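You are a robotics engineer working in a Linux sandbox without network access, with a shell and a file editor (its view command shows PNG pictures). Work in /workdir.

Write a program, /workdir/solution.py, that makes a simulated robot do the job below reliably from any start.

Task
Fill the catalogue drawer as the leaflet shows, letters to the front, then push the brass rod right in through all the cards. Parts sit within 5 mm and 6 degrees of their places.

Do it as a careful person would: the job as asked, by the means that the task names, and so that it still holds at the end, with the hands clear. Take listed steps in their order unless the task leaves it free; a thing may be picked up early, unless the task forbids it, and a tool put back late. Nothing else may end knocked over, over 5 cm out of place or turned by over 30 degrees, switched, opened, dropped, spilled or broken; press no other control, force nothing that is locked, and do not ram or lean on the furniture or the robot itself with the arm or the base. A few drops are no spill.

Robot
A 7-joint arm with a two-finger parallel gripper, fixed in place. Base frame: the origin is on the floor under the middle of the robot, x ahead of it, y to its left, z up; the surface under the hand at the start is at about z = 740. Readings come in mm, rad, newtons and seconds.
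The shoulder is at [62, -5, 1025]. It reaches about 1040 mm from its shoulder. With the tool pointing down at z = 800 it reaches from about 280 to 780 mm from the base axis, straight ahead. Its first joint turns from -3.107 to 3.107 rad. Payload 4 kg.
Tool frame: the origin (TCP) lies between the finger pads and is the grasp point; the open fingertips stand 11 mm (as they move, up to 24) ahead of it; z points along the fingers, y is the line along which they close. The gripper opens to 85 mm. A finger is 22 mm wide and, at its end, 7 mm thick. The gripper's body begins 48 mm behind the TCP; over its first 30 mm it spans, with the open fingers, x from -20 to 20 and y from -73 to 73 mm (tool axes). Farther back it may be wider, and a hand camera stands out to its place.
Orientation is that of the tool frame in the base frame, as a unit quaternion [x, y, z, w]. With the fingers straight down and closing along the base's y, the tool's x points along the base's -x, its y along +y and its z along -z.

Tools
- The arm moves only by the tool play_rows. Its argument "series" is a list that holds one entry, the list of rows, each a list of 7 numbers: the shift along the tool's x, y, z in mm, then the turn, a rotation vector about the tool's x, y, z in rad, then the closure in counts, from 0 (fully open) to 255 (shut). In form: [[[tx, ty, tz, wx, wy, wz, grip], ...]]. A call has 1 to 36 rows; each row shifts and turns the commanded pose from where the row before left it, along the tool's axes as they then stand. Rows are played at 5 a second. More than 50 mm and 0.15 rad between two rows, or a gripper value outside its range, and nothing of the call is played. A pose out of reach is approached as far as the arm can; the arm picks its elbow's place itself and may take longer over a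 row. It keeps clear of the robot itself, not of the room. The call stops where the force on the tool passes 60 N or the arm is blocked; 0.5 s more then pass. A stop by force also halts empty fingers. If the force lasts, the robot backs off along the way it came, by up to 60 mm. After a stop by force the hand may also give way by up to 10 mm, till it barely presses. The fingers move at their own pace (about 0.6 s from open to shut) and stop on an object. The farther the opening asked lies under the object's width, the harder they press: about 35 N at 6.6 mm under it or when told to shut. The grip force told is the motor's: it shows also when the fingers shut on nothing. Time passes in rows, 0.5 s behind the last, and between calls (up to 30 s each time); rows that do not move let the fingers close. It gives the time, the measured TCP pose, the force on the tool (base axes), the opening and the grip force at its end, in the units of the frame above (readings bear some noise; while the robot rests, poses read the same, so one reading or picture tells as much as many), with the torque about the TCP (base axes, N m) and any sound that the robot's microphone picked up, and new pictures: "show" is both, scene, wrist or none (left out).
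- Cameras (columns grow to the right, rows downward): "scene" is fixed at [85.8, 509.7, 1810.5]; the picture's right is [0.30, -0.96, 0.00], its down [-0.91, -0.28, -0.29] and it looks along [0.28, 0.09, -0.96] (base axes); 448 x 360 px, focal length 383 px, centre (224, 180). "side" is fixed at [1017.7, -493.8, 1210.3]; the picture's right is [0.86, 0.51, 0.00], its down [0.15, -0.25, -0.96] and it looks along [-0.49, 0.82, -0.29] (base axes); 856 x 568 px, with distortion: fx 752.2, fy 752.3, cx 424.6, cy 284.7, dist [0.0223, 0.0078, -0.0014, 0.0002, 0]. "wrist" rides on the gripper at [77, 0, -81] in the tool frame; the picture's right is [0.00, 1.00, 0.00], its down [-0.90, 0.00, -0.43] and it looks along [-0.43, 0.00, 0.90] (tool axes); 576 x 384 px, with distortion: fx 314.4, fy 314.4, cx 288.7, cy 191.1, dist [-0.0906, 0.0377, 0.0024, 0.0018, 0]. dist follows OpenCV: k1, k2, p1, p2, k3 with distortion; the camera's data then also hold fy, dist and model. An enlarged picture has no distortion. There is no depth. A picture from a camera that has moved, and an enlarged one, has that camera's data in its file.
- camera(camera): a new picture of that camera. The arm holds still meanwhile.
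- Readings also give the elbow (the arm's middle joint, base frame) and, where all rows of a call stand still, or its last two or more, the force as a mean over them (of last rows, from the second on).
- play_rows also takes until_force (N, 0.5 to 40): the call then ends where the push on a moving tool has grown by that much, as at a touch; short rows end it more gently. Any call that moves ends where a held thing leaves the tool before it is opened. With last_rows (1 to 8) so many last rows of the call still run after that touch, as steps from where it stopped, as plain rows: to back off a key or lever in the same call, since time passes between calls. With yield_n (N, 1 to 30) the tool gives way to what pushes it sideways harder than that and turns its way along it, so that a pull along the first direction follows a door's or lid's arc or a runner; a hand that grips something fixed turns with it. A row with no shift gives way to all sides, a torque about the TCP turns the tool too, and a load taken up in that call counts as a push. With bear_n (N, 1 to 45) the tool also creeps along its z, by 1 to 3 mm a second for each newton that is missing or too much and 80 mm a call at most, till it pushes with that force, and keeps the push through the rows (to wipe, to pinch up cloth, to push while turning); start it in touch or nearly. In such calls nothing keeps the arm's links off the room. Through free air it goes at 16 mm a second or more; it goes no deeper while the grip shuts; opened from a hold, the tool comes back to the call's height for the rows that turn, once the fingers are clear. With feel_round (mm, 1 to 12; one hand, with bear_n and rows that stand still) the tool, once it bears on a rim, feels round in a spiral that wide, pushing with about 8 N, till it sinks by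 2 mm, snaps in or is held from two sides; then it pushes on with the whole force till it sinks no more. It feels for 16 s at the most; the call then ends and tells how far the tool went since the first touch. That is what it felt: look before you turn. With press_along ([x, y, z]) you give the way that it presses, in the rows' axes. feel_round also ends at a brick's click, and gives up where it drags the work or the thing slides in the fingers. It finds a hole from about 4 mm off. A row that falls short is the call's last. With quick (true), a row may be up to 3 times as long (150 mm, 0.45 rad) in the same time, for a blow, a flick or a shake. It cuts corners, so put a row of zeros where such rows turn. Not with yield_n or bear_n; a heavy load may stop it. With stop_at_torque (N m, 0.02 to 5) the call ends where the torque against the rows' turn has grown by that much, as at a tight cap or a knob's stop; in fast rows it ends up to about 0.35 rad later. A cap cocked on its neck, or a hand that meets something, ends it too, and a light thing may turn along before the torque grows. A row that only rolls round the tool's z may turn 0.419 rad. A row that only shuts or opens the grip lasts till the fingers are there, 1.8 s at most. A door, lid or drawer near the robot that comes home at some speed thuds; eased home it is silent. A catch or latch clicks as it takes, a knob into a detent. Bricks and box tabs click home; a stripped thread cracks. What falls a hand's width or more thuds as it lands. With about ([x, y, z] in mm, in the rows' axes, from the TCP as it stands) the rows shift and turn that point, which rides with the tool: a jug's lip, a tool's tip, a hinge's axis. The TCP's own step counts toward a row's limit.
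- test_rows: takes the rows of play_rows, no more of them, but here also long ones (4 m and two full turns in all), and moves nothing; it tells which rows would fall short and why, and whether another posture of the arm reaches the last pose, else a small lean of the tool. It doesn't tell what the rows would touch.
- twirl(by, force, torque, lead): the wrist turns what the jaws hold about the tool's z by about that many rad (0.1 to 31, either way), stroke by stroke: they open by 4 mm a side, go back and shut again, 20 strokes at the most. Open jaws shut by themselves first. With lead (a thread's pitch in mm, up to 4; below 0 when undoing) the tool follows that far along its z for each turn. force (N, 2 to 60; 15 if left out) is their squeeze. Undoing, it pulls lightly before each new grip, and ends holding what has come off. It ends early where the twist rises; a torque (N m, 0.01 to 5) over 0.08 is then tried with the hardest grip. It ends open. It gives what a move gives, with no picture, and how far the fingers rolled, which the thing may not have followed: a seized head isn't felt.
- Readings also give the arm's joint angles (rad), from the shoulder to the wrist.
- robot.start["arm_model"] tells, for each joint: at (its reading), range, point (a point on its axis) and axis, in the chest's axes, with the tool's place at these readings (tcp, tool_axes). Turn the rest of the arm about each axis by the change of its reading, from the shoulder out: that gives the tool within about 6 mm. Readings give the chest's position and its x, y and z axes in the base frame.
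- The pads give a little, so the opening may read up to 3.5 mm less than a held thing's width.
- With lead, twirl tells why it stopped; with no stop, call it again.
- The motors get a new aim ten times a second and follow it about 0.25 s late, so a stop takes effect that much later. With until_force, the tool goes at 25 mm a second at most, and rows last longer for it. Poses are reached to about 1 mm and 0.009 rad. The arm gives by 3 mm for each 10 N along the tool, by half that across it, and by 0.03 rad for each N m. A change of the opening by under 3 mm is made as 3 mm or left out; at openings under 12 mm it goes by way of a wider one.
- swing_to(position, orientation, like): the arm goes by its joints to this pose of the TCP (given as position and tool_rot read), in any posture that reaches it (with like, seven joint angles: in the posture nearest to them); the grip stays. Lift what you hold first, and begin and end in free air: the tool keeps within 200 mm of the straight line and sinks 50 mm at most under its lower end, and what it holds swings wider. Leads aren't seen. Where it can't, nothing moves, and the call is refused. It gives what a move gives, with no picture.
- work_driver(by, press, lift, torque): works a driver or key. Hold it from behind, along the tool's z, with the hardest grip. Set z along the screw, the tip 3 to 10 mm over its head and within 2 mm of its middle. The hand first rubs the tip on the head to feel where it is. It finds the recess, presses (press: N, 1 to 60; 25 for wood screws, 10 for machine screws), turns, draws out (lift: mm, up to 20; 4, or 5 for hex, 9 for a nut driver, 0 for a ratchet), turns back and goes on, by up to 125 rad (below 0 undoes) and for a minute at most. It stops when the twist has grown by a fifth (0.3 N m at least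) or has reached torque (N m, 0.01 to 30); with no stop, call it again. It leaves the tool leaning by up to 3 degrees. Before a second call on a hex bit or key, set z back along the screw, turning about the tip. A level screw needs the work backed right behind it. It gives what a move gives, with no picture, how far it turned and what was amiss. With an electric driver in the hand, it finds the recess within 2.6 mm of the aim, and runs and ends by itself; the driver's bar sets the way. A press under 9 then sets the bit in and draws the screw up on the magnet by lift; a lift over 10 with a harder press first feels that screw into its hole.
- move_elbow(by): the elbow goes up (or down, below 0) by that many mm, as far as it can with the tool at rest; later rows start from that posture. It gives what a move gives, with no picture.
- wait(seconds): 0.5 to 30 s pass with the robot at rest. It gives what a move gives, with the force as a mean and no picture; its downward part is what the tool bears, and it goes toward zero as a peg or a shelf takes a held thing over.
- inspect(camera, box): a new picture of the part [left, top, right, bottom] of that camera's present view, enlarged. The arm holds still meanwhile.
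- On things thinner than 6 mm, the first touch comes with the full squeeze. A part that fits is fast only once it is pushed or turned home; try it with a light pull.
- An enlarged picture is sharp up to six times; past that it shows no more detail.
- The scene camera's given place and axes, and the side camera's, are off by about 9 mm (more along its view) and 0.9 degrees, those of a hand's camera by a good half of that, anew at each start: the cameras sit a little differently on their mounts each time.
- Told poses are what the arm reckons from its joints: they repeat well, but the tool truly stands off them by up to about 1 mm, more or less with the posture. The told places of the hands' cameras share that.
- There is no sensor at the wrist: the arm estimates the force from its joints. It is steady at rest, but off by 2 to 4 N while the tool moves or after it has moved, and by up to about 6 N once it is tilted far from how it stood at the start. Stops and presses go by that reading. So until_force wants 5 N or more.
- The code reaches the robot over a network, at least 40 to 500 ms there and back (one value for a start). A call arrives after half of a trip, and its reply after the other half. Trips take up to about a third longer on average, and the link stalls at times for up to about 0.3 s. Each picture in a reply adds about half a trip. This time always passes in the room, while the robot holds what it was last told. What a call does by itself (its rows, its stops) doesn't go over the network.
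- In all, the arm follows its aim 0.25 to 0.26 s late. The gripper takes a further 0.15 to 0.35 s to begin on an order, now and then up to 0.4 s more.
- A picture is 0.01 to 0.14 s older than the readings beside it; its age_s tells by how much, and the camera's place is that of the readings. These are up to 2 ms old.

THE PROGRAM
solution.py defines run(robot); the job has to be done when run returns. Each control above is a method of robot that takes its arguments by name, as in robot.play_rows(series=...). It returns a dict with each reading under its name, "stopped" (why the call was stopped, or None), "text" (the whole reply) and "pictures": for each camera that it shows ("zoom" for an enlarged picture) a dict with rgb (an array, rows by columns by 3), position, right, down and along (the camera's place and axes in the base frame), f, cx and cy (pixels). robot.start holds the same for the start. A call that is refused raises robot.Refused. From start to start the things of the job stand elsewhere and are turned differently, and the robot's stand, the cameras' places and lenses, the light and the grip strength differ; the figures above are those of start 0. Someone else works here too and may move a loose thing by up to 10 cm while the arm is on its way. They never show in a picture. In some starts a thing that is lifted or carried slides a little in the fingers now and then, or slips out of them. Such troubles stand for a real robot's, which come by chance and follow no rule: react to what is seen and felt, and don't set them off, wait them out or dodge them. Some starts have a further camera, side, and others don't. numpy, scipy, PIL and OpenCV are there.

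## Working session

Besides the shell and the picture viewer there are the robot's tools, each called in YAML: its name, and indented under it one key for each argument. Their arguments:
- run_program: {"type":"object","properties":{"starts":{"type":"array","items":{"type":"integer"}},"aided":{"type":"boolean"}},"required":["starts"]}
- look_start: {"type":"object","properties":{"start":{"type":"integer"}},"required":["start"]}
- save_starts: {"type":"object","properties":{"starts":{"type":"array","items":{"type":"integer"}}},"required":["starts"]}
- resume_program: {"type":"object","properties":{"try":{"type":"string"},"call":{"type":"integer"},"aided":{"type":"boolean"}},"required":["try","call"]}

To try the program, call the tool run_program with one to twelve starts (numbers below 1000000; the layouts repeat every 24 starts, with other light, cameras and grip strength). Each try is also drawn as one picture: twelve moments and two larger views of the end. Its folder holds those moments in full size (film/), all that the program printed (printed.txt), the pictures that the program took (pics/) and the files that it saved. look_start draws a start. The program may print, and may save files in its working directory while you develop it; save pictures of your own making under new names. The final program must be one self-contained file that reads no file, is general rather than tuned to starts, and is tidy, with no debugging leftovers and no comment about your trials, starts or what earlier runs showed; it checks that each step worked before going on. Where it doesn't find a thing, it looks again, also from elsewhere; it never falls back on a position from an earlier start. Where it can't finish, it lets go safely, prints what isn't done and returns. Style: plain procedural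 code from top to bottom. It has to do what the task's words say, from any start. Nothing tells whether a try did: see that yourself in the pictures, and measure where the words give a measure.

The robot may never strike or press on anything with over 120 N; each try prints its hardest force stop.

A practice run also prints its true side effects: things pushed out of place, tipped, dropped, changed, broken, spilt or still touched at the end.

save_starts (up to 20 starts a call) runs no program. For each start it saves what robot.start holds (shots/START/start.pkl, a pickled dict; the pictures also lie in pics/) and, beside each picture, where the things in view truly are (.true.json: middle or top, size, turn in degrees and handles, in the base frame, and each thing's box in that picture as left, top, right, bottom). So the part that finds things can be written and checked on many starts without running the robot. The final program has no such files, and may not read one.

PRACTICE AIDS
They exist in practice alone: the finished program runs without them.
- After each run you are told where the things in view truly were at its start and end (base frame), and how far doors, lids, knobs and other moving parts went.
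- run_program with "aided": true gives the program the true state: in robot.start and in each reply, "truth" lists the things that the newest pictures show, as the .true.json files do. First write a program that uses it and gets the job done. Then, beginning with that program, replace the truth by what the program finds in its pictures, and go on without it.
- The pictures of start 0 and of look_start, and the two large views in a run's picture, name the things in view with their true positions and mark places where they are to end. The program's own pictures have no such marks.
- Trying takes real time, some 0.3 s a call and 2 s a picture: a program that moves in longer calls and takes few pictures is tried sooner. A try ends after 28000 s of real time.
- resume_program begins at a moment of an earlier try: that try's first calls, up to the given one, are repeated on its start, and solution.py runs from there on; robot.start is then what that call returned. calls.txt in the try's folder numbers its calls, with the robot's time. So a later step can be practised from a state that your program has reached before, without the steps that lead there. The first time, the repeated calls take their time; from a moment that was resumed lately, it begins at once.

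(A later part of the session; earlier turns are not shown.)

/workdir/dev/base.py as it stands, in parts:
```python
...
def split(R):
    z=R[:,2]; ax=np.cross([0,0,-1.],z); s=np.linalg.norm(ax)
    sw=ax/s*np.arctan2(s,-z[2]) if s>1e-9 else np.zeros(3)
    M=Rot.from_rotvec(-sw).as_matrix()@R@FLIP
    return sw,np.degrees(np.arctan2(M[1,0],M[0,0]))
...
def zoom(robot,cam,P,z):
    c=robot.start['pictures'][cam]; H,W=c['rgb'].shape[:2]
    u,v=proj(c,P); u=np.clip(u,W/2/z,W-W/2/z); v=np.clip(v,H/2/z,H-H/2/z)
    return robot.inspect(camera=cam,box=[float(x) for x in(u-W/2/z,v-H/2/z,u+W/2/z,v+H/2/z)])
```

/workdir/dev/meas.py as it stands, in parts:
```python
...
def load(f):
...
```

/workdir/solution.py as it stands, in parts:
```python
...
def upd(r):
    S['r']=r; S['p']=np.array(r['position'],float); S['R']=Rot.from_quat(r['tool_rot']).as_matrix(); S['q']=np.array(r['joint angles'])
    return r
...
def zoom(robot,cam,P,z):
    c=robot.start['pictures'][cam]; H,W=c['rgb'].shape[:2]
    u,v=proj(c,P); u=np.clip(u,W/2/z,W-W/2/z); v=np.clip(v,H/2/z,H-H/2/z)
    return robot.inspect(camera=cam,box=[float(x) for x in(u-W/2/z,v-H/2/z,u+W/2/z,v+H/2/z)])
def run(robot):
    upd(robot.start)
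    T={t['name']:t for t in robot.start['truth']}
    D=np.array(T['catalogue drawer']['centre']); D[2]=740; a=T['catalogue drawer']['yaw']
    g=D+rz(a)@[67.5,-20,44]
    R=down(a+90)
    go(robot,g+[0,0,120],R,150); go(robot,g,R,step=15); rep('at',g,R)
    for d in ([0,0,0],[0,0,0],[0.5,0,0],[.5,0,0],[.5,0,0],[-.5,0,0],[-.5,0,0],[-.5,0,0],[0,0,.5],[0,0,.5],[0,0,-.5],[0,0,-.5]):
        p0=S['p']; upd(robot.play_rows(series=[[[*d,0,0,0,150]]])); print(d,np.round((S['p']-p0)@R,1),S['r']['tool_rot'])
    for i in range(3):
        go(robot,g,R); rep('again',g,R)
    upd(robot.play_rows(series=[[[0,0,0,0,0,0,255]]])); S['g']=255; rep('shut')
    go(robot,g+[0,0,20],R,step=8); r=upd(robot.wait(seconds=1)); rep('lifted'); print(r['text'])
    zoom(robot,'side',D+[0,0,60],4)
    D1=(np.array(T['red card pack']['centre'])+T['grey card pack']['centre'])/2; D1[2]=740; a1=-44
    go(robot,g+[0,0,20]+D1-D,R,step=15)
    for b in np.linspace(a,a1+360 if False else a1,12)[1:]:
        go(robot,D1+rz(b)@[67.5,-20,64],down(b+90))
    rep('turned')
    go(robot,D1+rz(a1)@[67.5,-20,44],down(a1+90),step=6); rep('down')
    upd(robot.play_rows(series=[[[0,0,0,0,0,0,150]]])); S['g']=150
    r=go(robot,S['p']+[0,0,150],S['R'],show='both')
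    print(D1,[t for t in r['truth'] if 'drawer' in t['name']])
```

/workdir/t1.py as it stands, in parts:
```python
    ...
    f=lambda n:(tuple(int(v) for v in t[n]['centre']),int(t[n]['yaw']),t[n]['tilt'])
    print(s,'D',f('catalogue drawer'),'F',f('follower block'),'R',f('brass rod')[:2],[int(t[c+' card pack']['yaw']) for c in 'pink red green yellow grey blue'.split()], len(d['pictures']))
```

```bash
cd /workdir
mkdir -p src; cat > src/10_head.py <<'E'
"""Fill the card catalogue drawer as its leaflet shows and push the brass rod home.

Lengths are in mm and angles in degrees. A pose is a pair (R, p) in the base frame.
A thing's own frame has its origin in the middle of its underside, x along its
width, y towards its back and z up.
"""
import cv2
import numpy as np
from scipy.optimize import linear_sum_assignment
from scipy.spatial.transform import Rotation

TABLE = 740.0
BOARD = TABLE + 12.0
SHOULDER = np.array([62.0, 0.0, 1025.0])
WRIST_BACK = 309.5
UP = np.array([0.0, 0.0, 1.0])
FINGERS_DOWN = np.diag([-1.0, 1.0, -1.0])
CAMERA_AT = np.array([77.0, 0.0, -81.0])
CAMERA_ALONG = np.array([-0.4305, 0.0, 0.9025])
CAMERA_LEAN = 25.5
SHUT = -10.0

# The packs from front to back, with the place of each tab across the pack.
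PACKS = {"red": -42.5, "yellow": 0.0, "green": 42.5, "blue": -42.5, "pink": 0.0, "grey": 42.5}
PACK_THICK, PACK_HIGH = 22.0, 75.0
FOLLOWER_THICK, FOLLOWER_HIGH = 30.0, 74.0
HALF_WIDE = 62.5

# The drawer: outer and inner faces along y, and the heights of floor, rim and front.
FRONT_OUT, FRONT_IN, BACK_IN, BACK_OUT = -94.5, -80.5, 84.5, 94.5
FLOOR, RIM, FRONT_HIGH = 8.0, 50.0, 98.0

arm = {}
things = {}
mount = np.zeros(6)


class Trouble(Exception):
    """A step did not work and cannot be made good."""


# ---------------------------------------------------------------- geometry

def turn(axis, degrees):
    axis = np.eye(3)["xyz".index(axis)] if isinstance(axis, str) else axis / np.linalg.norm(axis)
    return Rotation.from_rotvec(axis * np.radians(degrees)).as_matrix()


def chain(a, b):
    return a[0] @ b[0], a[0] @ b[1] + a[1]


def inverse(a):
    return a[0].T, -a[0].T @ a[1]


def at(pose, points):
    return np.asarray(points, float) @ pose[0].T + pose[1]


def local(pose, points):
    return (np.asarray(points, float) - pose[1]) @ pose[0]


def raised(pose, by):
    return pose[0], pose[1] + by * UP


def flat_pose(x, y, z, yaw):
    return turn("z", yaw), np.array([x, y, z], float)


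def bearing(v):
    return np.degrees(np.arctan2(v[1], v[0]))


def azimuth(p):
    return bearing(p - SHOULDER)


def radius(p):
    return np.hypot(*(p[:2] - SHOULDER[:2]))


def nearest_angle(angle, to=0.0):
    return to + (angle - to + 180) % 360 - 180


def angle_between(Ra, Rb):
    return np.degrees(Rotation.from_matrix(Ra.T @ Rb).magnitude())


def hand_axes(heading, pitch=0.0):
    """Fingers down and the camera looking along the heading; pitch tips the fingers that way."""
    return turn("z", heading) @ turn("y", -pitch) @ FINGERS_DOWN


def lean_and_heading(R):
    axis = np.cross(-UP, R[:, 2])
    size = np.linalg.norm(axis)
    lean = axis / max(size, 1e-9) * np.arctan2(size, -R[2, 2])
    return lean, bearing((Rotation.from_rotvec(-lean).as_matrix() @ R @ FINGERS_DOWN)[:, 0])


def stretch(pose):
    """The distance of the wrist from the shoulder."""
    return np.linalg.norm(at(pose, [0, 0, -WRIST_BACK]) - SHOULDER)


def tip_ahead(width):
    """How far the fingertips stand ahead of the TCP at this opening."""
    return np.interp(width, [0, 22, 45, 65, 85], [24.4, 24.2, 22, 18, 11])

E
cat > src/20_move.py <<'E'

# ---------------------------------------------------------------- moving

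def note(reply):
    """Keep the readings, and follow the commanded pose, which the arm meets only to about 1 mm."""
    pose = Rotation.from_quat(reply["tool_rot"]).as_matrix(), np.array(reply["position"], float)
    aim = arm.get("aim", pose)
    lost = reply["stopped"] or np.linalg.norm(aim[1] - pose[1]) > 4 or angle_between(aim[0], pose[0]) > 1.5
    share = 1.0 if lost else 0.25
    towards = Rotation.from_matrix(pose[0] @ aim[0].T).as_rotvec()
    arm["aim"] = Rotation.from_rotvec(share * towards).as_matrix() @ aim[0], aim[1] + share * (pose[1] - aim[1])
    arm.update(pose=pose, width=reply["width"], force=np.array(reply["wrist_force"]),
               roll=np.degrees(reply["joint angles"][6]), stopped=reply["stopped"])
    return reply


def path(poses, step, swing):
    """Close poses from the present aim through the given ones, never past the last joint's end."""
    lean, heading = lean_and_heading(arm["aim"][0])
    p = arm["aim"][1]
    heading = nearest_angle(heading, azimuth(p) + arm["roll"] - 180)
    out = []
    for R, goal in poses:
        goal_lean, goal_heading = lean_and_heading(R)
        goal_heading = nearest_angle(goal_heading, heading)
        if abs(goal_heading - azimuth(goal) + 180) > 195:
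            goal_heading = nearest_angle(goal_heading, azimuth(goal) - 180)
        sweep = np.degrees(np.linalg.norm(goal_lean - lean)) + abs(goal_heading - heading)
        count = int(max(1, np.ceil(np.linalg.norm(goal - p) / step), np.ceil(sweep / swing)))
        for t in np.arange(1, count + 1) / count:
            leaning = Rotation.from_rotvec(lean + t * (goal_lean - lean)).as_matrix()
            out.append((leaning @ hand_axes(heading + t * (goal_heading - heading)), p + t * (goal - p)))
        lean, heading, p = goal_lean, goal_heading, goal
    return out


def move(robot, *poses, width=None, step=40.0, swing=8.0, touch=None):
    """Move through the poses, at most step mm and swing degrees a row. True if it got there."""
    if width is not None:
        arm["grip"] = float(np.clip(255 * (1 - width / 85.3), 0, 255))
    points = path(poses, step, swing)
    extra = {"until_force": touch} if touch else {}
    for first in range(0, len(points), 36):
        rows, last = [], arm["aim"]
        for point in points[first:first + 36]:
            R, shift = chain(inverse(last), point)
            rows.append([float(v) for v in (*shift, *Rotation.from_matrix(R).as_rotvec(), arm["grip"])])
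            last = point
        reply = robot.play_rows(series=[rows], **extra)
        arm["aim"] = last
        note(reply)
        if arm["stopped"] or np.linalg.norm(arm["pose"][1] - last[1]) > 6:
            return False
    return True


def jaws(robot, width):
    """Set the opening with the arm at rest; returns the opening read."""
    arm["grip"] = float(np.clip(255 * (1 - width / 85.3), 0, 255))
    note(robot.play_rows(series=[[[0.0] * 6 + [arm["grip"]]] * 2]))
    return arm["width"]


def travel(robot, goal, height=930.0, width=None):
    """Go up, across and down to the goal."""
    R, p = arm["aim"]
    way = []
    if p[2] < height - 3:
        way.append(within_reach((R, np.r_[p[:2], height])))
    if goal[1][2] < height - 3:
        way.append(within_reach((goal[0], np.r_[goal[1][:2], height])))
    return move(robot, *way, goal, width=width)


def within_reach(pose):
    """The pose, drawn in towards the robot as far as the arm's length asks."""
    R, p = pose
    inward = -turn("z", azimuth(p))[:, 0]
    for _ in range(60):
        if stretch((R, p)) < 722:
            break
        p = p + 4 * inward
    return R, p

E
cat > src/30_fit.py <<'E'

# ---------------------------------------------------------------- shapes

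def box_edges(box):
    low, high = np.array(box[0::2], float), np.array(box[1::2], float)
    edges = []
    for axis in range(3):
        for corner in np.ndindex(2, 2, 2):
            if corner[axis] == 0:
                start = np.where(corner, high, low)
                edges.append((start, np.where(np.arange(3) == axis, high, start)))
    return edges


def drawer_shape():
    front = (-75.5, 75.5, FRONT_OUT, FRONT_IN, 0, FRONT_HIGH)
    boxes = [front, (-71.5, -63.5, FRONT_IN, BACK_OUT, 0, RIM), (63.5, 71.5, FRONT_IN, BACK_OUT, 0, RIM),
             (-71.5, 71.5, BACK_IN, BACK_OUT, 0, RIM), (-71.5, 71.5, FRONT_IN, BACK_OUT, 0, FLOOR)]
    edges = [edge for edge in box_edges(front) if edge[1][2] > 0]
    for x, y, z in ((71.5, BACK_OUT, RIM), (63.5, BACK_IN, RIM), (63.5, BACK_IN, FLOOR)):
        edges += [((-x, FRONT_IN, z), (-x, y, z)), ((x, FRONT_IN, z), (x, y, z)), ((-x, y, z), (x, y, z))]
    edges += [((x, BACK_OUT, 0), (x, BACK_OUT, RIM)) for x in (-71.5, 71.5)]
    edges.append(((-63.5, FRONT_IN, FLOOR), (63.5, FRONT_IN, FLOOR)))
    return {"boxes": boxes, "edges": edges, "rounds": []}


def pack_shape(tab):
    body = (-HALF_WIDE, HALF_WIDE, -11, 11, 0, PACK_HIGH)
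    edges = box_edges(body)
    for start, end in edges:
        if start[1] == end[1] == -11 and start[2] == PACK_HIGH:
            start[1] = end[1] = -9.8
    for x in (-42, -28, 28, 42):
        edges += [((x, -9.8, PACK_HIGH), (x, 11, PACK_HIGH)), ((x, 11, 0), (x, 11, PACK_HIGH))]
    return {"boxes": [body, (tab - 20, tab + 20, -11, -9.8, PACK_HIGH - 1, 91)], "edges": edges, "rounds": []}


def follower_shape():
    body = (-HALF_WIDE, HALF_WIDE, -15, 15, 0, FOLLOWER_HIGH)
    return {"boxes": [body, (-9, 9, -9, 9, FOLLOWER_HIGH, 100)], "edges": box_edges(body), "rounds": []}


def hand_boxes(width):
    """Boxes in the tool's frame that enclose the fingers and their links."""
    inner, tip = width / 2, tip_ahead(width)
    boxes = []
    for low, high, half, z0, z1 in ((inner - 1, inner + 14, 12.5, tip - 38, tip + 1.5),
                                    (min(inner, 8) - 2, inner + 31, 19, -60, tip - 36)):
        boxes += [(-half, half, low, high, z0, z1), (-half, half, -high, -low, z0, z1)]
    return boxes


SHAPES = {"drawer": drawer_shape(), "follower": follower_shape()}
SHAPES.update({name: pack_shape(tab) for name, tab in PACKS.items()})


# ---------------------------------------------------------------- fitting shapes to pictures

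def snap(robot, zoom=1.0, centre=None):
    """An undistorted picture from the hand camera, enlarged round a point if one is given."""
    wide, high = arm["frame"]
    half = np.array([wide, high]) / zoom / 2
    middle = np.array([wide, high]) / 2
    if centre is not None:
        x, y, z = local(arm["pose"], centre) - CAMERA_AT
        depth = np.array([x, y, z]) @ CAMERA_ALONG
        middle = middle + arm["focal"] / depth * np.array([y, CAMERA_ALONG[0] * z - CAMERA_ALONG[2] * x])
    middle = np.clip(middle, half, [wide, high] - half)
    reply = robot.inspect(camera="wrist", box=[float(v) for v in (*(middle - half), *(middle + half))])
    return prepare(reply["pictures"]["zoom"], arm["pose"], arm["width"])


def prepare(shot, tool, width):
    u, _, v = np.linalg.svd(np.column_stack([shot["right"], shot["down"], shot["along"]]))
    return {"told": (u @ v, np.array(shot["position"], float)), "f": shot["f"], "tool": tool, "width": width,
            "centre": np.array([shot["cx"], shot["cy"]]) - 0.5,
            "image": cv2.GaussianBlur(shot["rgb"].astype(np.float32), (0, 0), 0.7)}


def eye(picture):
    """The camera's pose, corrected for the way it sits on its mount."""
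    return chain(picture["told"], (Rotation.from_rotvec(mount[3:]).as_matrix(), mount[:3]))


def project(picture, points):
    seen = local(eye(picture), points)
    return picture["centre"] + picture["f"] * seen[..., :2] / np.maximum(seen[..., 2:], 1.0)


def behind(origin, points, pose, boxes):
    """Which points are hidden from the origin by the boxes."""
    origin, rays = local(pose, origin), (points - origin) @ pose[0]
    rays[np.abs(rays) < 1e-9] = 1e-9
    hidden = np.zeros(len(points), bool)
    for box in boxes:
        a, b = (np.array(box[0::2]) + 0.15 - origin) / rays, (np.array(box[1::2]) - 0.15 - origin) / rays
        enter, leave = np.minimum(a, b).max(1), np.maximum(a, b).min(1)
        hidden |= (enter < leave) & (enter < 1) & (leave > 0)
    return hidden


def visible(picture, points, scene, margin=6):
    origin, pixels = eye(picture)[1], project(picture, points)
    shown = (pixels > margin).all(1) & (pixels < np.array(picture["image"].shape[1::-1]) - margin).all(1)
    shown &= ~behind(origin, points, picture["tool"], hand_boxes(picture["width"]))
    for name, pose in scene.items():
        shown &= ~behind(origin, points, pose, SHAPES[name]["boxes"])
    return shown


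def outline(name, pose, origin):
    """Points along a thing's edges, and the edges' directions there."""
    edges = list(SHAPES[name]["edges"])
    for start, end, size in SHAPES[name]["rounds"]:
        side = np.cross(np.subtract(end, start), local(pose, origin) - start)
        side *= size / np.linalg.norm(side)
        edges += [(start + side, end + side), (start - side, end - side)]
    points, ways = [], []
    for start, end in np.array(edges, float):
        length = np.linalg.norm(end - start)
        count = max(3, int(length / 5))
        points.append(start + np.outer((np.arange(count) + 0.8) / (count + 0.6), end - start))
        ways.append(np.tile((end - start) / length, (count, 1)))
    return at(pose, np.vstack(points)), np.vstack(ways) @ pose[0].T


def colours_at(picture, pixels):
    pixels = pixels.astype(np.float32)
    return cv2.remap(picture["image"], pixels[..., 0], pixels[..., 1], cv2.INTER_LINEAR,
                     borderMode=cv2.BORDER_REPLICATE)


def match_edges(picture, name, scene, reach):
    """For each visible edge point: how far across the picture's edge lies (pixels) and how clear it is."""
    origin = eye(picture)[1]
    points, ways = outline(name, scene[name], origin)
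    shown = visible(picture, points, scene)
    points, ways = points[shown], ways[shown]
    if len(points) < 4:
        return None
    pixels = project(picture, points)
    along = project(picture, points + ways) - pixels
    along /= np.linalg.norm(along, axis=1, keepdims=True) + 1e-9
    across = along[:, ::-1] * [-1, 1]
    scale = picture["f"] / np.linalg.norm(points - origin, axis=1)
    span = np.clip(reach * np.median(scale), 2.0, 40.0)
    steps = np.arange(-np.ceil(span) - 1.5, np.ceil(span) + 1.6, 0.5)
    line = pixels[:, None] + steps[None, :, None] * across[:, None]
    profile = np.mean([colours_at(picture, line + k * along[:, None]) for k in (-3, -1.5, 0, 1.5, 3)], axis=0)
    slope = np.linalg.norm(profile[:, 2:] - profile[:, :-2], axis=2)
    clear = slope / (np.linalg.norm(profile[:, 1:-1], axis=2) + 45)
    steps = steps[1:-1]
    peak = (slope[:, 1:-1] >= slope[:, :-2]) & (slope[:, 1:-1] >= slope[:, 2:])
    merit = np.sqrt(clear[:, 1:-1]) * peak * np.exp(-0.5 * (steps[1:-1] / span) ** 2)
    rows, best = np.arange(len(points)), merit.argmax(1) + 1
    before, top, after = slope[rows, best - 1], slope[rows, best], slope[rows, best + 1]
    offset = steps[best] + 0.5 * np.clip(0.5 * (before - after) / np.minimum(before - 2 * top + after, -1e-6), -1, 1)
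    weight = np.clip((clear[rows, best] - 0.012) / 0.05, 0, 1) * (merit.max(1) > 0)
    return {"points": points, "across": across, "offset": offset, "weight": weight, "scale": scale}


RESTING = np.array([20, 20, 1e-3, 1e-6, 1e-6, 0.2])
LOOSE = np.array([10, 10, 10, 0.15, 0.15, 0.15])
MOUNT_PLAY = np.array([4, 4, 7, 0.009, 0.009, 0.009])


def fit(pictures, scene, play, reaches=(4, 3, 2, 1.5, 1, 1), calibrate=False):
    """Move the things named in play, as far as their play allows, until their edges meet the pictures'.

    The poses in scene are updated. Returns for each thing the share of its visible
    edges that is met, and the number of points that meet.
    """
    names = list(play)
    size = 6 * len(names) + 6
    spread = np.concatenate([play[name] for name in names] + [MOUNT_PLAY if calibrate else MOUNT_PLAY * 1e-6])
    moved = np.concatenate([np.zeros(size - 6), mount * calibrate])
    axes = {name: scene[name][0] if play[name][2] > 0.01 else np.eye(3) for name in names}
    met = {}
    for reach in reaches:
        blocks, met = [], {name: [0.0, 1e-9] for name in names}
        for picture in pictures:
            R, origin = eye(picture)
            for index, name in enumerate(names):
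                found = match_edges(picture, name, scene, reach)
                if found is None:
                    continue
                seen, across = (found["points"] - origin) @ R, found["across"]
                pull = np.column_stack([across, -(across * seen[:, :2]).sum(1) / seen[:, 2]])
                pull *= picture["f"] / seen[:, 2:]
                outside = pull @ R.T
                slopes = np.zeros((len(seen), size))
                slopes[:, 6 * index:6 * index + 3] = outside @ axes[name]
                slopes[:, 6 * index + 3:6 * index + 6] = np.cross(found["points"] - scene[name][1], outside) @ axes[name]
                slopes[:, -6:] = -np.column_stack([pull, np.cross(seen, pull)])
                blur = np.maximum(0.4, 0.3 * reach * found["scale"])
                blocks.append((slopes, found["offset"], found["weight"], blur))
                close = np.abs(found["offset"]) < np.maximum(1.0, 0.8 * found["scale"])
                met[name][0] += (found["weight"] * close).sum()
                met[name][1] += len(seen)
        if not blocks:
            break
        slopes, offset, weight, blur = (np.concatenate(part) for part in zip(*blocks))
        slopes, change = slopes * spread, np.zeros(size)
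        for widen in (3, 2, 1, 1):
            trust = weight / (1 + ((offset - slopes @ change) / (widen * blur)) ** 2) / (3 * blur) ** 2
            change = np.linalg.solve(slopes.T @ (slopes * trust[:, None]) + np.eye(size),
                                     slopes.T @ (trust * offset) - moved / spread)
        change *= spread
        moved += change
        for index, name in enumerate(names):
            shift, twist = change[6 * index:6 * index + 6].reshape(2, 3) @ axes[name].T
            scene[name] = Rotation.from_rotvec(twist).as_matrix() @ scene[name][0], scene[name][1] + shift
        if calibrate:
            mount[:] += change[-6:]
    return {name: (count / total, count) for name, (count, total) in met.items()}


def viewpoint(target, heading, slant, distance):
    """The hand's pose for a look at the target; slant is the view's angle from straight down, along the heading."""
    R = hand_axes(heading, slant - CAMERA_LEAN)
    return R, target - R @ (CAMERA_AT + distance * CAMERA_ALONG)

E
cat > dev/dbg.py <<'E'

# ---- dev only
import pickle as _pk
_N=[0]
def r1(x,n=1): return np.round(x,n).tolist()
def rel(a,b):
    R,p=chain(inverse(a),b); return r1(p),r1(np.degrees(Rotation.from_matrix(R).as_rotvec()))
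def overlay(pic,scene,tag,k=1.5):
    im=cv2.resize(np.clip(pic['image'],0,255).astype(np.uint8),None,fx=k,fy=k,interpolation=cv2.INTER_CUBIC)
    for n in scene:
        P,_=outline(n,scene[n],eye(pic)[1]); P=P[visible(pic,P,scene)]
        for u in project(pic,P): cv2.circle(im,tuple(int(v) for v in (u+.5)*k),1,(0,255,255),-1)
    _N[0]+=1; cv2.imwrite(f'ov{_N[0]:03d}_{tag}.png',im[:,:,::-1])
def truth_of(reply):
    out={}
    for t in reply.get('truth',[]):
        n=t['name']; c=np.array(t['centre'])
        n={'catalogue drawer':'drawer','follower block':'follower','brass rod':'rod'}.get(n,n.replace(' card pack',''))
        if n in PACKS or n=='drawer' or (n=='follower' and t['tilt']==0):
            out[n]=flat_pose(c[0],c[1],t['foot_top_z'][0],t['yaw'])
    return out
def side(robot,P,z,cam='side'):
    c=robot.start['pictures'].get(cam) or robot.camera(camera=cam)['pictures'][cam]; H,W=c['rgb'].shape[:2]
    d=np.array(P)-c['position']; u=c['cx']+c['f']*(d@c['right'])/(d@c['along']); v=c['cy']+c['f']*(d@c['down'])/(d@c['along'])
    u=np.clip(u,W/2/z,W-W/2/z); v=np.clip(v,H/2/z,H-H/2/z)
    return robot.inspect(camera=cam,box=[float(x) for x in(u-W/2/z,v-H/2/z,u+W/2/z,v+H/2/z)])
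E
cat > dev/e1.py <<'E'

def run(robot):
    note(robot.start); arm['grip']=0.; w=robot.start['pictures']['wrist']; arm['frame']=w['rgb'].shape[1::-1]; arm['focal']=w['f']
    things.update(truth_of(robot.start)); T=dict(things)
    mid=(things['red'][1]+things['grey'][1])/2; a=azimuth(mid)
    pics=[]
    for tgt,h,s,d in ((things['grey'][1],a+200,-10,400),(things['drawer'][1],a+180,-15,400),(things['red'][1],a+160,-10,400),(things['red'][1],a+90,20,300),(things['grey'][1],a-90,20,300)):
        ok=move(robot,viewpoint(tgt+[0,0,40],h,s,d),width=0); pics.append(snap(robot)); print(ok,r1(arm['pose'][1]),stretch(arm['pose']))
    print(fit(pics,things,{n:RESTING for n in things},(8,6,5,4,3,2,1.5,1,1),True),r1(mount[:3]),r1(mount[3:]*1e3))
    for n in things: print(n,rel(T[n],things[n]))
    for p in pics: overlay(p,things,'cal',1)
    D=things['drawer']; goal=flat_pose(*(SHOULDER+turn('z',a)[:,0]*585)[:2],TABLE,a-90)
    g=(hand_axes(90),np.array([67.5,-20,44]))
    travel(robot,raised(chain(D,g),50),width=35); move(robot,chain(D,g),step=15); jaws(robot,SHUT)
    move(robot,raised(chain(D,g),6),raised(chain(goal,g),6),chain(goal,g),step=15); jaws(robot,35)
    things['drawer']=goal
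    for k,n in enumerate(PACKS):
        P=things[n]; sd=1 if azimuth(P[1])>a else -1
        for pitch in range(0,35,3):
            R=hand_axes(0 if sd>0 else 180,-pitch); g=(R,np.array([0,0,PACK_HIGH-22.])-24*R[:,2])
            if stretch(chain(P,g))<712: break
        travel(robot,within_reach(raised(chain(P,g),110)),width=50)
        pic=snap(robot); q=fit([pic],things,{n:RESTING}); print(n,'pitch',pitch,q,rel(P,things[n])); P=things[n]
        move(robot,raised(chain(P,g),35)); move(robot,chain(P,g),step=12); w=jaws(robot,SHUT)
        inhand=chain(inverse(arm['pose']),P); gi=inverse(inhand)
        D=things['drawer']; y=FRONT_IN+22*k+11+(30 if k==0 else 18)
        slot=lambda x,z,tilt=0,D_=None: chain(things['drawer'],(turn('y',tilt),np.array([x,y,z])))
        move(robot,raised(arm['aim'],25),step=10)
        ok=travel(robot,chain(slot(0,RIM+12),gi),height=945); print(' w',w,arm['width'],ok,arm['stopped'])
        pic=snap(robot); things[n]=chain(arm['pose'],inhand); before=things[n]
        for m in list(PACKS)[:k]: pass
        q=fit([pic],things,{n:np.array([3,.5,3,.01,.1,.01]),'drawer':RESTING}); print(' ',q,'inhand',rel(before,things[n]),'drawer',rel(D,things['drawer']))
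        overlay(pic,things,n+'_hover')
        gi=chain(inverse(things[n]),arm['pose'])
        t=5; s=np.sin(np.radians(t))*62.5
        ok=move(robot,chain(slot(-1.5,RIM+s+4,t),gi),chain(slot(-1.5,RIM+s-4,t),gi),chain(slot(1.2,RIM-s+3,t),gi),step=4,touch=8)
        print('  pre',ok,rel(things['drawer'],chain(arm['pose'],inverse(gi))),arm['force'])
        ok=move(robot,chain(slot(1.0,RIM-s-3,t),gi),chain(slot(0,RIM-20),gi),chain(slot(0,FLOOR+.3),gi),step=5,touch=8)
        print('  in',ok,arm['stopped'],rel(things['drawer'],chain(arm['pose'],inverse(gi))),arm['force'])
        jaws(robot,28); things[n]=slot(0,FLOOR)
        move(robot,raised(arm['aim'],45),step=15); move(robot,raised(arm['aim'],50),width=0)
        pic=snap(robot); D=things['drawer']; q=fit([pic],things,{n:RESTING,'drawer':RESTING}); print('  placed',q,rel(things['drawer'],things[n]),'drawer',rel(D,things['drawer']))
        D=things['drawer']; R=hand_axes(0 if sd>0 else 180)
        push=lambda yy,z: chain(D,(R,np.array([0,yy+12.5,FLOOR+z+24.4])))
        zz=41 if k<5 else 45
        move(robot,push(y+11+4,100),push(y+11+4,zz),step=20)
        move(robot,push(FRONT_IN+22*(k+1)+8,zz),step=3)
        side(robot,D[1]+[0,0,60],4)
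        ok=move(robot,push(FRONT_IN+22*(k+1)-1,zz),step=3); print('  push',ok,arm['force'])
        move(robot,push(FRONT_IN+22*(k+1)+5,zz),push(FRONT_IN+22*(k+1)+5,160),step=25)
        things[n]=chain(D,(np.eye(3),np.array([0,FRONT_IN+22*k+11,FLOOR])))
        pic=snap(robot); q=fit([pic],things,{m:RESTING for m in ['drawer']+list(PACKS)[:k+1]},(6,4,3,2,1.5,1,1)); print('  pushed',q[n],rel(things['drawer'],things[n]),'want',FRONT_IN+22*k+11,'drawer',rel(D,things['drawer']))
        overlay(pic,things,n+'_pushed')
E
cat > mk <<'E'
#!/bin/bash
cd /workdir; cat src/*.py "$@" > solution.py; python -m py_compile solution.py
E
chmod +x mk; ./mk dev/dbg.py dev/e1.py
```

```text
(no output)
```

run_program:
  starts: [7]
  aided: true

```text
start 7: the program ran to its end; ended at 214 s after 136 calls; force stops 0; side effects: none; picture: runs/008_start7/film.png
truly, at the start (base frame, mm): catalogue drawer middle [537.0, 457.0, 789.0], turned -61.0 degrees; red card pack middle [575.0, 212.0, 797.0], turned -44.0 degrees; yellow card pack middle [207.0, 462.0, 797.0], turned -44.0 degrees; green card pack middle [627.0, 266.0, 797.0], turned -44.0 degrees; blue card pack middle [311.0, 570.0, 797.0], turned -44.0 degrees; pink card pack middle [522.0, 158.0, 797.0], turned -44.0 degrees; grey card pack middle [259.0, 516.0, 797.0], turned -44.0 degrees; follower block middle [128.0, 597.0, 802.0], turned -146.0 degrees; brass rod middle [693.0, 153.0, 768.0], turned -44.0 degrees; card board middle [230.0, 543.0, 755.0], turned -44.0 degrees
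truly, at the end (base frame, mm): catalogue drawer middle [467.0, 410.0, 789.0], turned -44.0 degrees; red card pack middle [428.0, 370.0, 793.0], turned -45.0 degrees; yellow card pack middle [443.0, 386.0, 793.0], turned -45.0 degrees; green card pack middle [459.0, 401.0, 793.0], turned -45.0 degrees; blue card pack middle [474.0, 418.0, 793.0], turned -45.0 degrees; pink card pack middle [490.0, 434.0, 793.0], turned -45.0 degrees; grey card pack middle [505.0, 450.0, 793.0], turned -45.0 degrees; follower block middle [128.0, 597.0, 802.0], turned -146.0 degrees; brass rod middle [693.0, 153.0, 768.0], turned -44.0 degrees; catalogue leaflet middle [749.0, 597.0, 873.0], turned -48.0 degrees; card and rod board middle [603.0, 184.0, 756.0], turned -44.0 degrees; card board middle [230.0, 543.0, 755.0], turned -44.0 degrees
ose now lies on the row's line, as far along as the tool got ([0.3, 14.9, 22.4], [0.2, 0.2, 0.1]) [-0.7  0.2  1.4]
  placed {'blue': (np.float32(0.7838863), np.float32(64.27868)), 'drawer': (np.float32(0.55010796), np.float32(166.68271))} ([-0.1, 16.1, 8.0], [-0.0, 0.0, -0.0]) drawer ([0.2, -1.8, 0.0], [0.0, -0.0, -0.2])
  push True [2.4 2.2 0.6]
  pushed (np.float32(0.74052936), np.float32(137.73846)) ([0.5, 6.5, 8.0], [-0.0, 0.0, -1.8]) want -3.5 drawer ([-0.1, -1.5, -0.0], [0.0, -0.0, 0.2])
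pink pitch 0 {'pink': (np.float32(0.6923589), np.float32(74.774765))} ([0.0, -0.1, -0.0], [0.0, -0.0, 0.4])
 w 21.6 21.6 True None
  {'pink': (np.float32(0.7867293), np.float32(55.07105)), 'drawer': (np.float32(0.3826097), np.float32(82.64369))} inhand ([0.9, -0.3, -2.4], [0.3, -0.5, -0.3]) drawer ([0.3, 0.3, -0.0], [0.0, -0.0, -1.4])
  pre True ([0.7, 35.9, 47.3], [0.1, 4.9, 0.3]) [-0.6  0.8 -0.4]
  in False stopped in row 9: the force on the tool changed by as much as was asked; the commanded pose now lies on the row's line, as far along as the tool got ([0.2, 37.0, 21.1], [-0.3, 0.0, -0.0]) [-0.5  0.5  0.6]
  placed {'pink': (np.float32(0.670562), np.float32(55.656647)), 'drawer': (np.float32(0.38867176), np.float32(108.43942))} ([0.5, 37.2, 8.0], [0.0, 0.0, 0.2]) drawer ([-0.3, -1.3, -0.0], [-0.0, -0.0, 0.3])
  push True [5.4 4.1 0.9]
  pushed (np.float32(0.52688813), np.float32(93.2592)) ([-1.3, 25.8, 8.0], [-0.0, -0.0, -2.2]) want 18.5 drawer ([2.3, 0.3, 0.0], [0.0, 0.0, 0.8])
grey pitch 0 {'grey': (np.float32(0.7231533), np.float32(78.100555))} ([0.3, 0.1, -0.0], [0.0, 0.0, -0.6])
 w 21.6 21.6 True None
  {'grey': (np.float32(0.8836516), np.float32(61.855614)), 'drawer': (np.float32(0.5059201), np.float32(68.29922))} inhand ([-0.5, -0.3, -0.9], [0.2, 1.3, 0.1]) drawer ([-2.1, -4.0, -0.0], [0.0, -0.0, 0.4])
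  pre True ([1.1, 58.1, 47.3], [0.1, 4.9, 0.1]) [-0.3  0.3 -0.4]
  in False stopped in row 7: the force on the tool changed by as much as was asked; the commanded pose now lies on the row's line, as far along as the tool got ([-0.2, 59.0, 28.9], [0.1, 0.0, 0.2]) [-0.3 -1.1 -1.2]
  placed {'grey': (np.float32(0.7664708), np.float32(65.91649)), 'drawer': (np.float32(0.48284745), np.float32(132.3002))} ([-0.0, 59.4, 8.0], [0.0, 0.0, -0.0]) drawer ([-0.0, -0.5, -0.0], [-0.0, -0.0, -0.0])
  push True [1.4 3.1 1.3]
  pushed (np.float32(0.5857186), np.float32(103.08647)) ([-1.2, 54.7, 8.0], [-0.0, 0.0, -0.2]) want 40.5 drawer ([0.3, -6.0, 0.0], [-0.0, -0.0, -0.1])
```

```bash
cd /workdir; sed -e 's/np.float32(\([0-9]*\.[0-9][0-9]\)[0-9]*)/\1/g' -e 's/: the force on the tool changed.*got//' runs/008_start7/printed.txt | head -42; ls runs/008_start7 | tr '\n' ' '; python - <<'E'
import glob,json
print([f.split('/')[-1] for f in sorted(glob.glob('runs/008_start7/pics/*zoom.json')) if json.load(open(f))['f']>2000])
E
```

```text
True [223.8, 438.4, 1075.2] 417.8416321203805
True [460.0, 379.0, 1055.2] 438.6243496016101
True [498.8, 175.3, 1074.6] 418.88303334131786
True [599.6, 188.7, 986.2] 619.4120837521137
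True [234.2, 539.4, 985.5] 615.8710579742457
{'drawer': (0.94, 1165.96), 'red': (0.86, 340.22), 'yellow': (0.75, 282.31), 'green': (0.74, 306.68), 'blue': (0.77, 320.13), 'pink': (0.72, 260.33), 'grey': (0.81, 352.29), 'follower': (0.63, 130.82)} [-0.6, -6.7, 10.3] [-1.4, 3.3, 7.5]
drawer ([0.2, -0.6, 0.0], [0.0, -0.0, 0.2])
red ([-1.0, -0.7, -0.0], [0.0, 0.0, -0.6])
yellow ([-0.1, -0.7, -0.0], [-0.0, -0.0, 0.0])
green ([-0.2, -0.8, -0.0], [0.0, -0.0, -0.3])
blue ([-0.5, -0.1, -0.0], [0.0, 0.0, 0.1])
pink ([-1.3, -0.4, -0.0], [-0.0, 0.0, -0.2])
grey ([-0.3, -0.2, -0.0], [0.0, 0.0, 0.4])
follower ([0.4, -1.0, -0.0], [-0.0, 0.0, -0.5])
red pitch 0 {'red': (0.67, 73.08)} ([0.1, -0.3, -0.0], [0.0, -0.0, 0.3])
 w 21.6 21.6 True None
  {'red': (0.87, 61.06), 'drawer': (0.91, 283.17)} inhand ([0.5, -0.4, -0.2], [0.3, -0.5, -0.5]) drawer ([0.0, 0.6, 0.0], [0.0, 0.0, 0.1])
  pre True ([0.5, -39.7, 47.9], [-0.1, 5.2, 0.1]) [-1.8  1.3  1.7]
  in True None ([0.4, -40.1, 7.9], [0.2, -0.1, 0.1]) [-0.5  0.4  1.8]
  placed {'red': (0.80, 72.69), 'drawer': (0.90, 330.49)} ([-2.4, -40.0, 8.0], [-0.0, -0.0, 0.1]) drawer ([1.7, 0.4, 0.0], [0.0, 0.0, 0.5])
  push True [0.7 0.8 1.5]
  pushed (0.86, 158.74) ([-1.3, -61.6, 8.0], [-0.0, -0.0, -2.4]) want -69.5 drawer ([-0.9, 0.2, 0.0], [0.0, 0.0, 0.7])
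yellow pitch 0 {'yellow': (0.71, 77.10)} ([-0.2, 0.1, -0.0], [-0.0, 0.0, -0.1])
 w 21.6 21.6 True None
  {'yellow': (0.87, 60.92), 'drawer': (0.63, 178.05)} inhand ([-0.6, -0.2, -0.1], [0.3, 0.4, 0.2]) drawer ([-1.3, 0.2, -0.0], [-0.0, -0.0, -0.4])
  pre True ([1.3, -29.4, 47.7], [0.1, 4.8, 0.1]) [-0.7  0.4 -0.4]
  in True None ([0.1, -29.8, 8.1], [0.1, 0.1, 0.0]) [ 0.3 -0.5  1.4]
  placed {'yellow': (0.80, 59.72), 'drawer': (0.55, 178.33)} ([-0.4, -30.1, 8.0], [-0.0, 0.0, 0.0]) drawer ([0.8, 0.2, -0.0], [0.0, -0.0, 0.0])
  push True [2.1 3.4 0.3]
  pushed (0.35, 63.39) ([-0.9, -39.2, 8.0], [-0.0, 0.0, 1.8]) want -47.5 drawer ([-0.4, -0.6, 0.0], [0.0, -0.0, -0.1])
green pitch 0 {'green': (0.78, 84.70)} ([-1.0, 0.0, -0.0], [0.0, -0.0, 0.3])
 w 21.6 21.6 True None
  {'green': (0.83, 58.16), 'drawer': (0.62, 169.63)} inhand ([-0.1, -0.3, -1.1], [0.5, -0.2, -0.1]) drawer ([1.4, 0.6, -0.0], [0.0, 0.0, 0.1])
  pre True ([-0.2, -7.4, 48.0], [0.3, 5.3, -0.1]) [-1.5  1.1  1.5]
  in False stopped in row 9 ([0.5, -7.2, 22.9], [-0.1, -0.0, 0.1]) [0.4 0.  2.2]
  placed {'green': (0.76, 74.49), 'drawer': (0.57, 184.96)} ([-1.8, -8.4, 8.0], [0.0, -0.0, 0.4]) drawer ([2.5, 0.1, -0.0], [-0.0, 0.0, -0.3])
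  push True [ 1.4  2.2 -0.4]
  pushed (0.56, 95.04) ([0.0, -21.0, 8.0], [-0.0, -0.0, -4.6]) want -25.5 drawer ([-0.6, 3.5, 0.0], [0.0, 0.0, -0.1])
blue pitch 0 {'blue': (0.75, 81.87)} ([0.6, -0.0, -0.0], [0.0, -0.0, -0.3])
 w 21.6 21.6 True None
  {'blue': (0.89, 62.94), 'drawer': (0.51, 133.09)} inhand ([0.2, -0.1, -1.5], [0.3, 0.3, -0.1]) drawer ([-1.3, 0.1, -0.0], [-0.0, -0.0, -0.2])
  pre True ([0.8, 15.0, 46.9], [0.1, 5.1, 0.0]) [-0.1 -0.3  0.3]
calls.txt film film.png ov001_cal.png ov002_cal.png ov003_cal.png ov004_cal.png ov005_cal.png ov006_red_hover.png ov007_red_pushed.png ov008_yellow_hover.png ov009_yellow_pushed.png ov010_green_hover.png ov011_green_pushed.png ov012_blue_hover.png ov013_blue_pushed.png ov014_pink_hover.png ov015_pink_pushed.png ov016_grey_hover.png ov017_grey_pushed.png pics printed.txt solution.py ['042_zoom.json', '067_zoom.json', '091_zoom.json', '114_zoom.json', '137_zoom.json', '160_zoom.json']
```

```bash
cd /workdir; R=runs/008_start7; python - <<'E'
import cv2,numpy as np
R='runs/008_start7/'
a=[cv2.resize(cv2.imread(R+f),(720,480),interpolation=cv2.INTER_AREA) for f in ['ov010_green_hover.png','ov011_green_pushed.png','pics/067_zoom.png','pics/160_zoom.png']]
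cv2.imwrite('pics/a.png',np.vstack([np.hstack(a[:2]),np.hstack(a[2:])]))
E
```

```text
(no output)
```

View /workdir/pics/a.png

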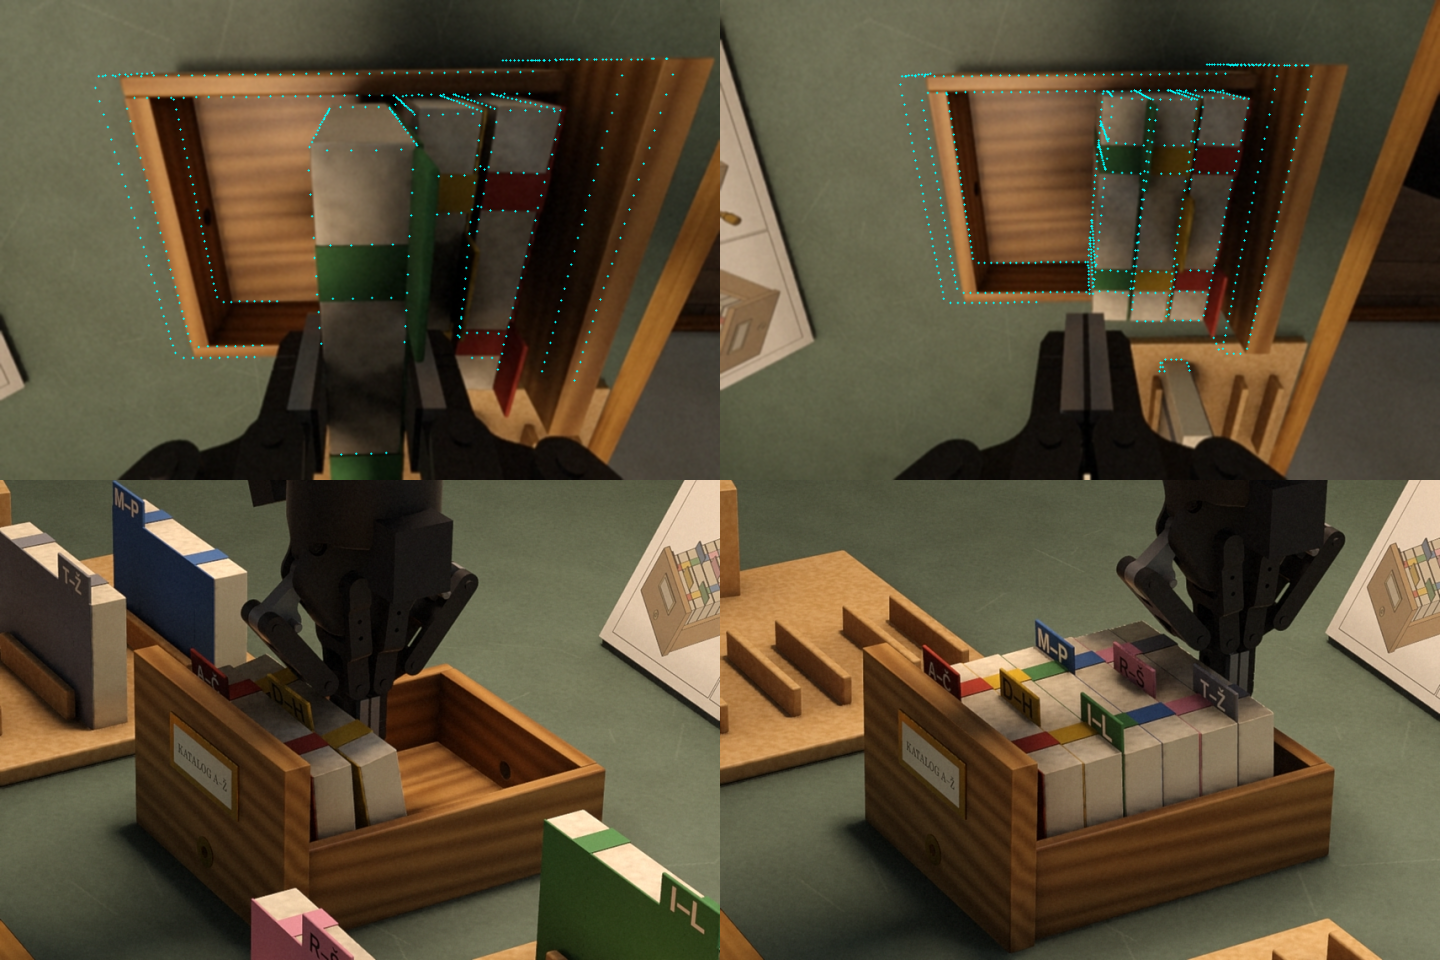

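```bash
cd /workdir
cat > src/35_search.py <<'E'

# ---------------------------------------------------------------- finding things

def edge_field(image):
    """Each pixel's edge as a complex number: twice its direction as the angle, its clearness (0 to 1) as the size."""
    logs = np.log(image + 14)
    grey = logs.mean(2)
    tensor, power = 0, 0
    for layer in (0.55 * grey, logs[..., 0] - logs[..., 1], logs[..., 2] - logs[..., 1]):
        slope = cv2.Sobel(layer, cv2.CV_32F, 1, 0) / 8 + 1j * cv2.Sobel(layer, cv2.CV_32F, 0, 1) / 8
        tensor, power = tensor + slope ** 2, power + np.abs(slope) ** 2
    return (tensor / (power + 0.04 ** 2)).astype(np.complex64)


def shift_search(pictures, name, scene, reach=21.0, swing=6.0):
    """Slide and turn a resting thing to where its edges meet the pictures' best."""
    R, p = scene[name]
    shifts = np.arange(-reach, reach + 0.1, 1.5)
    shifts = np.stack(np.meshgrid(shifts, shifts, [0.0]), -1).reshape(-1, 3)
    angles = np.arange(-swing, swing + 0.1, 1.5)
    score = np.zeros((len(angles), len(shifts)))
    for picture in pictures:
        origin = eye(picture)[1]
        points, ways = outline(name, (R, p), origin)
        shown = np.flatnonzero(visible(picture, points, scene))[::2]
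        if len(shown) < 4:
            continue
        points, ways = points[shown], ways[shown]
        scale = picture["f"] / np.linalg.norm(p - origin)
        shrink = min(1.0, 1.1 / scale)
        field = edge_field(cv2.resize(picture["image"], None, fx=shrink, fy=shrink, interpolation=cv2.INTER_AREA))
        field = np.pad(field, 1)
        for index, angle in enumerate(angles):
            turned = at((turn("z", angle), p), points - p)
            along = project(picture, turned + ways @ turn("z", angle).T) - project(picture, turned)
            along = along[:, 0] + 1j * along[:, 1]
            pixels = ((project(picture, turned + shifts[:, None]) + 0.5) * shrink + 1).astype(int)
            found = field[np.clip(pixels[..., 1], 0, field.shape[0] - 1), np.clip(pixels[..., 0], 0, field.shape[1] - 1)]
            score[index] -= (found * np.conj(along / np.abs(along)) ** 2).real.sum(1)
    index, best = np.unravel_index(score.argmax(), score.shape)
    if score.max() > 0:
        scene[name] = turn("z", angles[index]) @ R, p + shifts[best]

E
python - <<'E'
s=open('/workdir/dev/e1.py').read()
i=s.index("        D=things['drawer']; R=hand_axes(0 if sd>0 else 180)")
s=s[:i]+'''        D=things['drawer']; want=FRONT_IN+22*(k+1)
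        if k<5:
            R=hand_axes(-90,13); tip=tip_ahead(50)
            push=lambda yy,z: chain(D,(R,np.array([0,yy,FLOOR+z])-R@[-11,0,tip]))
            travel(robot,push(y+11+4,100),height=900,width=50); print('  stretch',stretch(push(y+15,10)))
            move(robot,push(y+11+4,10),step=20)
            move(robot,push(want+8,10),step=4)
            side(robot,D[1]+[0,0,60],4)
            ok=move(robot,push(want-1.5,10),step=3); print('  push',ok,arm['force'])
            move(robot,push(want+6,10),push(want+6,130),step=25)
        else:
            R=hand_axes(0 if sd>0 else 180)
            push=lambda yy,z: chain(D,(R,np.array([0,yy+12.5,FLOOR+z+24.4])))
            zz=44
            move(robot,push(y+11+4,100),push(y+11+4,zz),step=20)
            move(robot,push(want+8,zz),step=3)
            side(robot,D[1]+[0,0,60],4)
            ok=move(robot,push(want-1.5,zz),step=3); print('  push',ok,arm['force'])
            move(robot,push(want+5,zz),push(want+5,160),step=25)
        things[n]=chain(D,(np.eye(3),np.array([0,FRONT_IN+22*k+11,FLOOR])))
        pic=snap(robot); shift_search([pic],'drawer',things)
        for j,m in enumerate(list(PACKS)[:k+1]): things[m]=chain(things['drawer'],(np.eye(3),np.array([0,FRONT_IN+22*j+11,FLOOR])))
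        q=fit([pic],things,{m:RESTING for m in ['drawer']+list(PACKS)[:k+1]}); print('  pushed',q[n],q['drawer'],rel(things['drawer'],things[n]),'want',FRONT_IN+22*k+11,'drawer',rel(D,things['drawer']))
        overlay(pic,things,n+'_pushed')
'''
s=s.replace("q=fit([pic],things,{n:np.array([3,.5","shift_search([pic],'drawer',things); q=fit([pic],things,{n:np.array([3,.5")
s=s.replace("chain(slot(0,FLOOR+.3),gi),step=5,touch=8)","chain(slot(0,FLOOR+.3),gi),step=5,touch=12)").replace("ok,arm['stopped'],rel","ok,rel").replace("*585)","*565)")
open('/workdir/dev/e1.py','w').write(s)
s=open('/workdir/src/30_fit.py').read()
s=s.replace("return {name: (count / total, count) for","return {name: (round(float(count / total), 2), int(count)) for")
open('/workdir/src/30_fit.py','w').write(s)
E
./mk dev/dbg.py dev/e1.py
```

```text
(no output)
```

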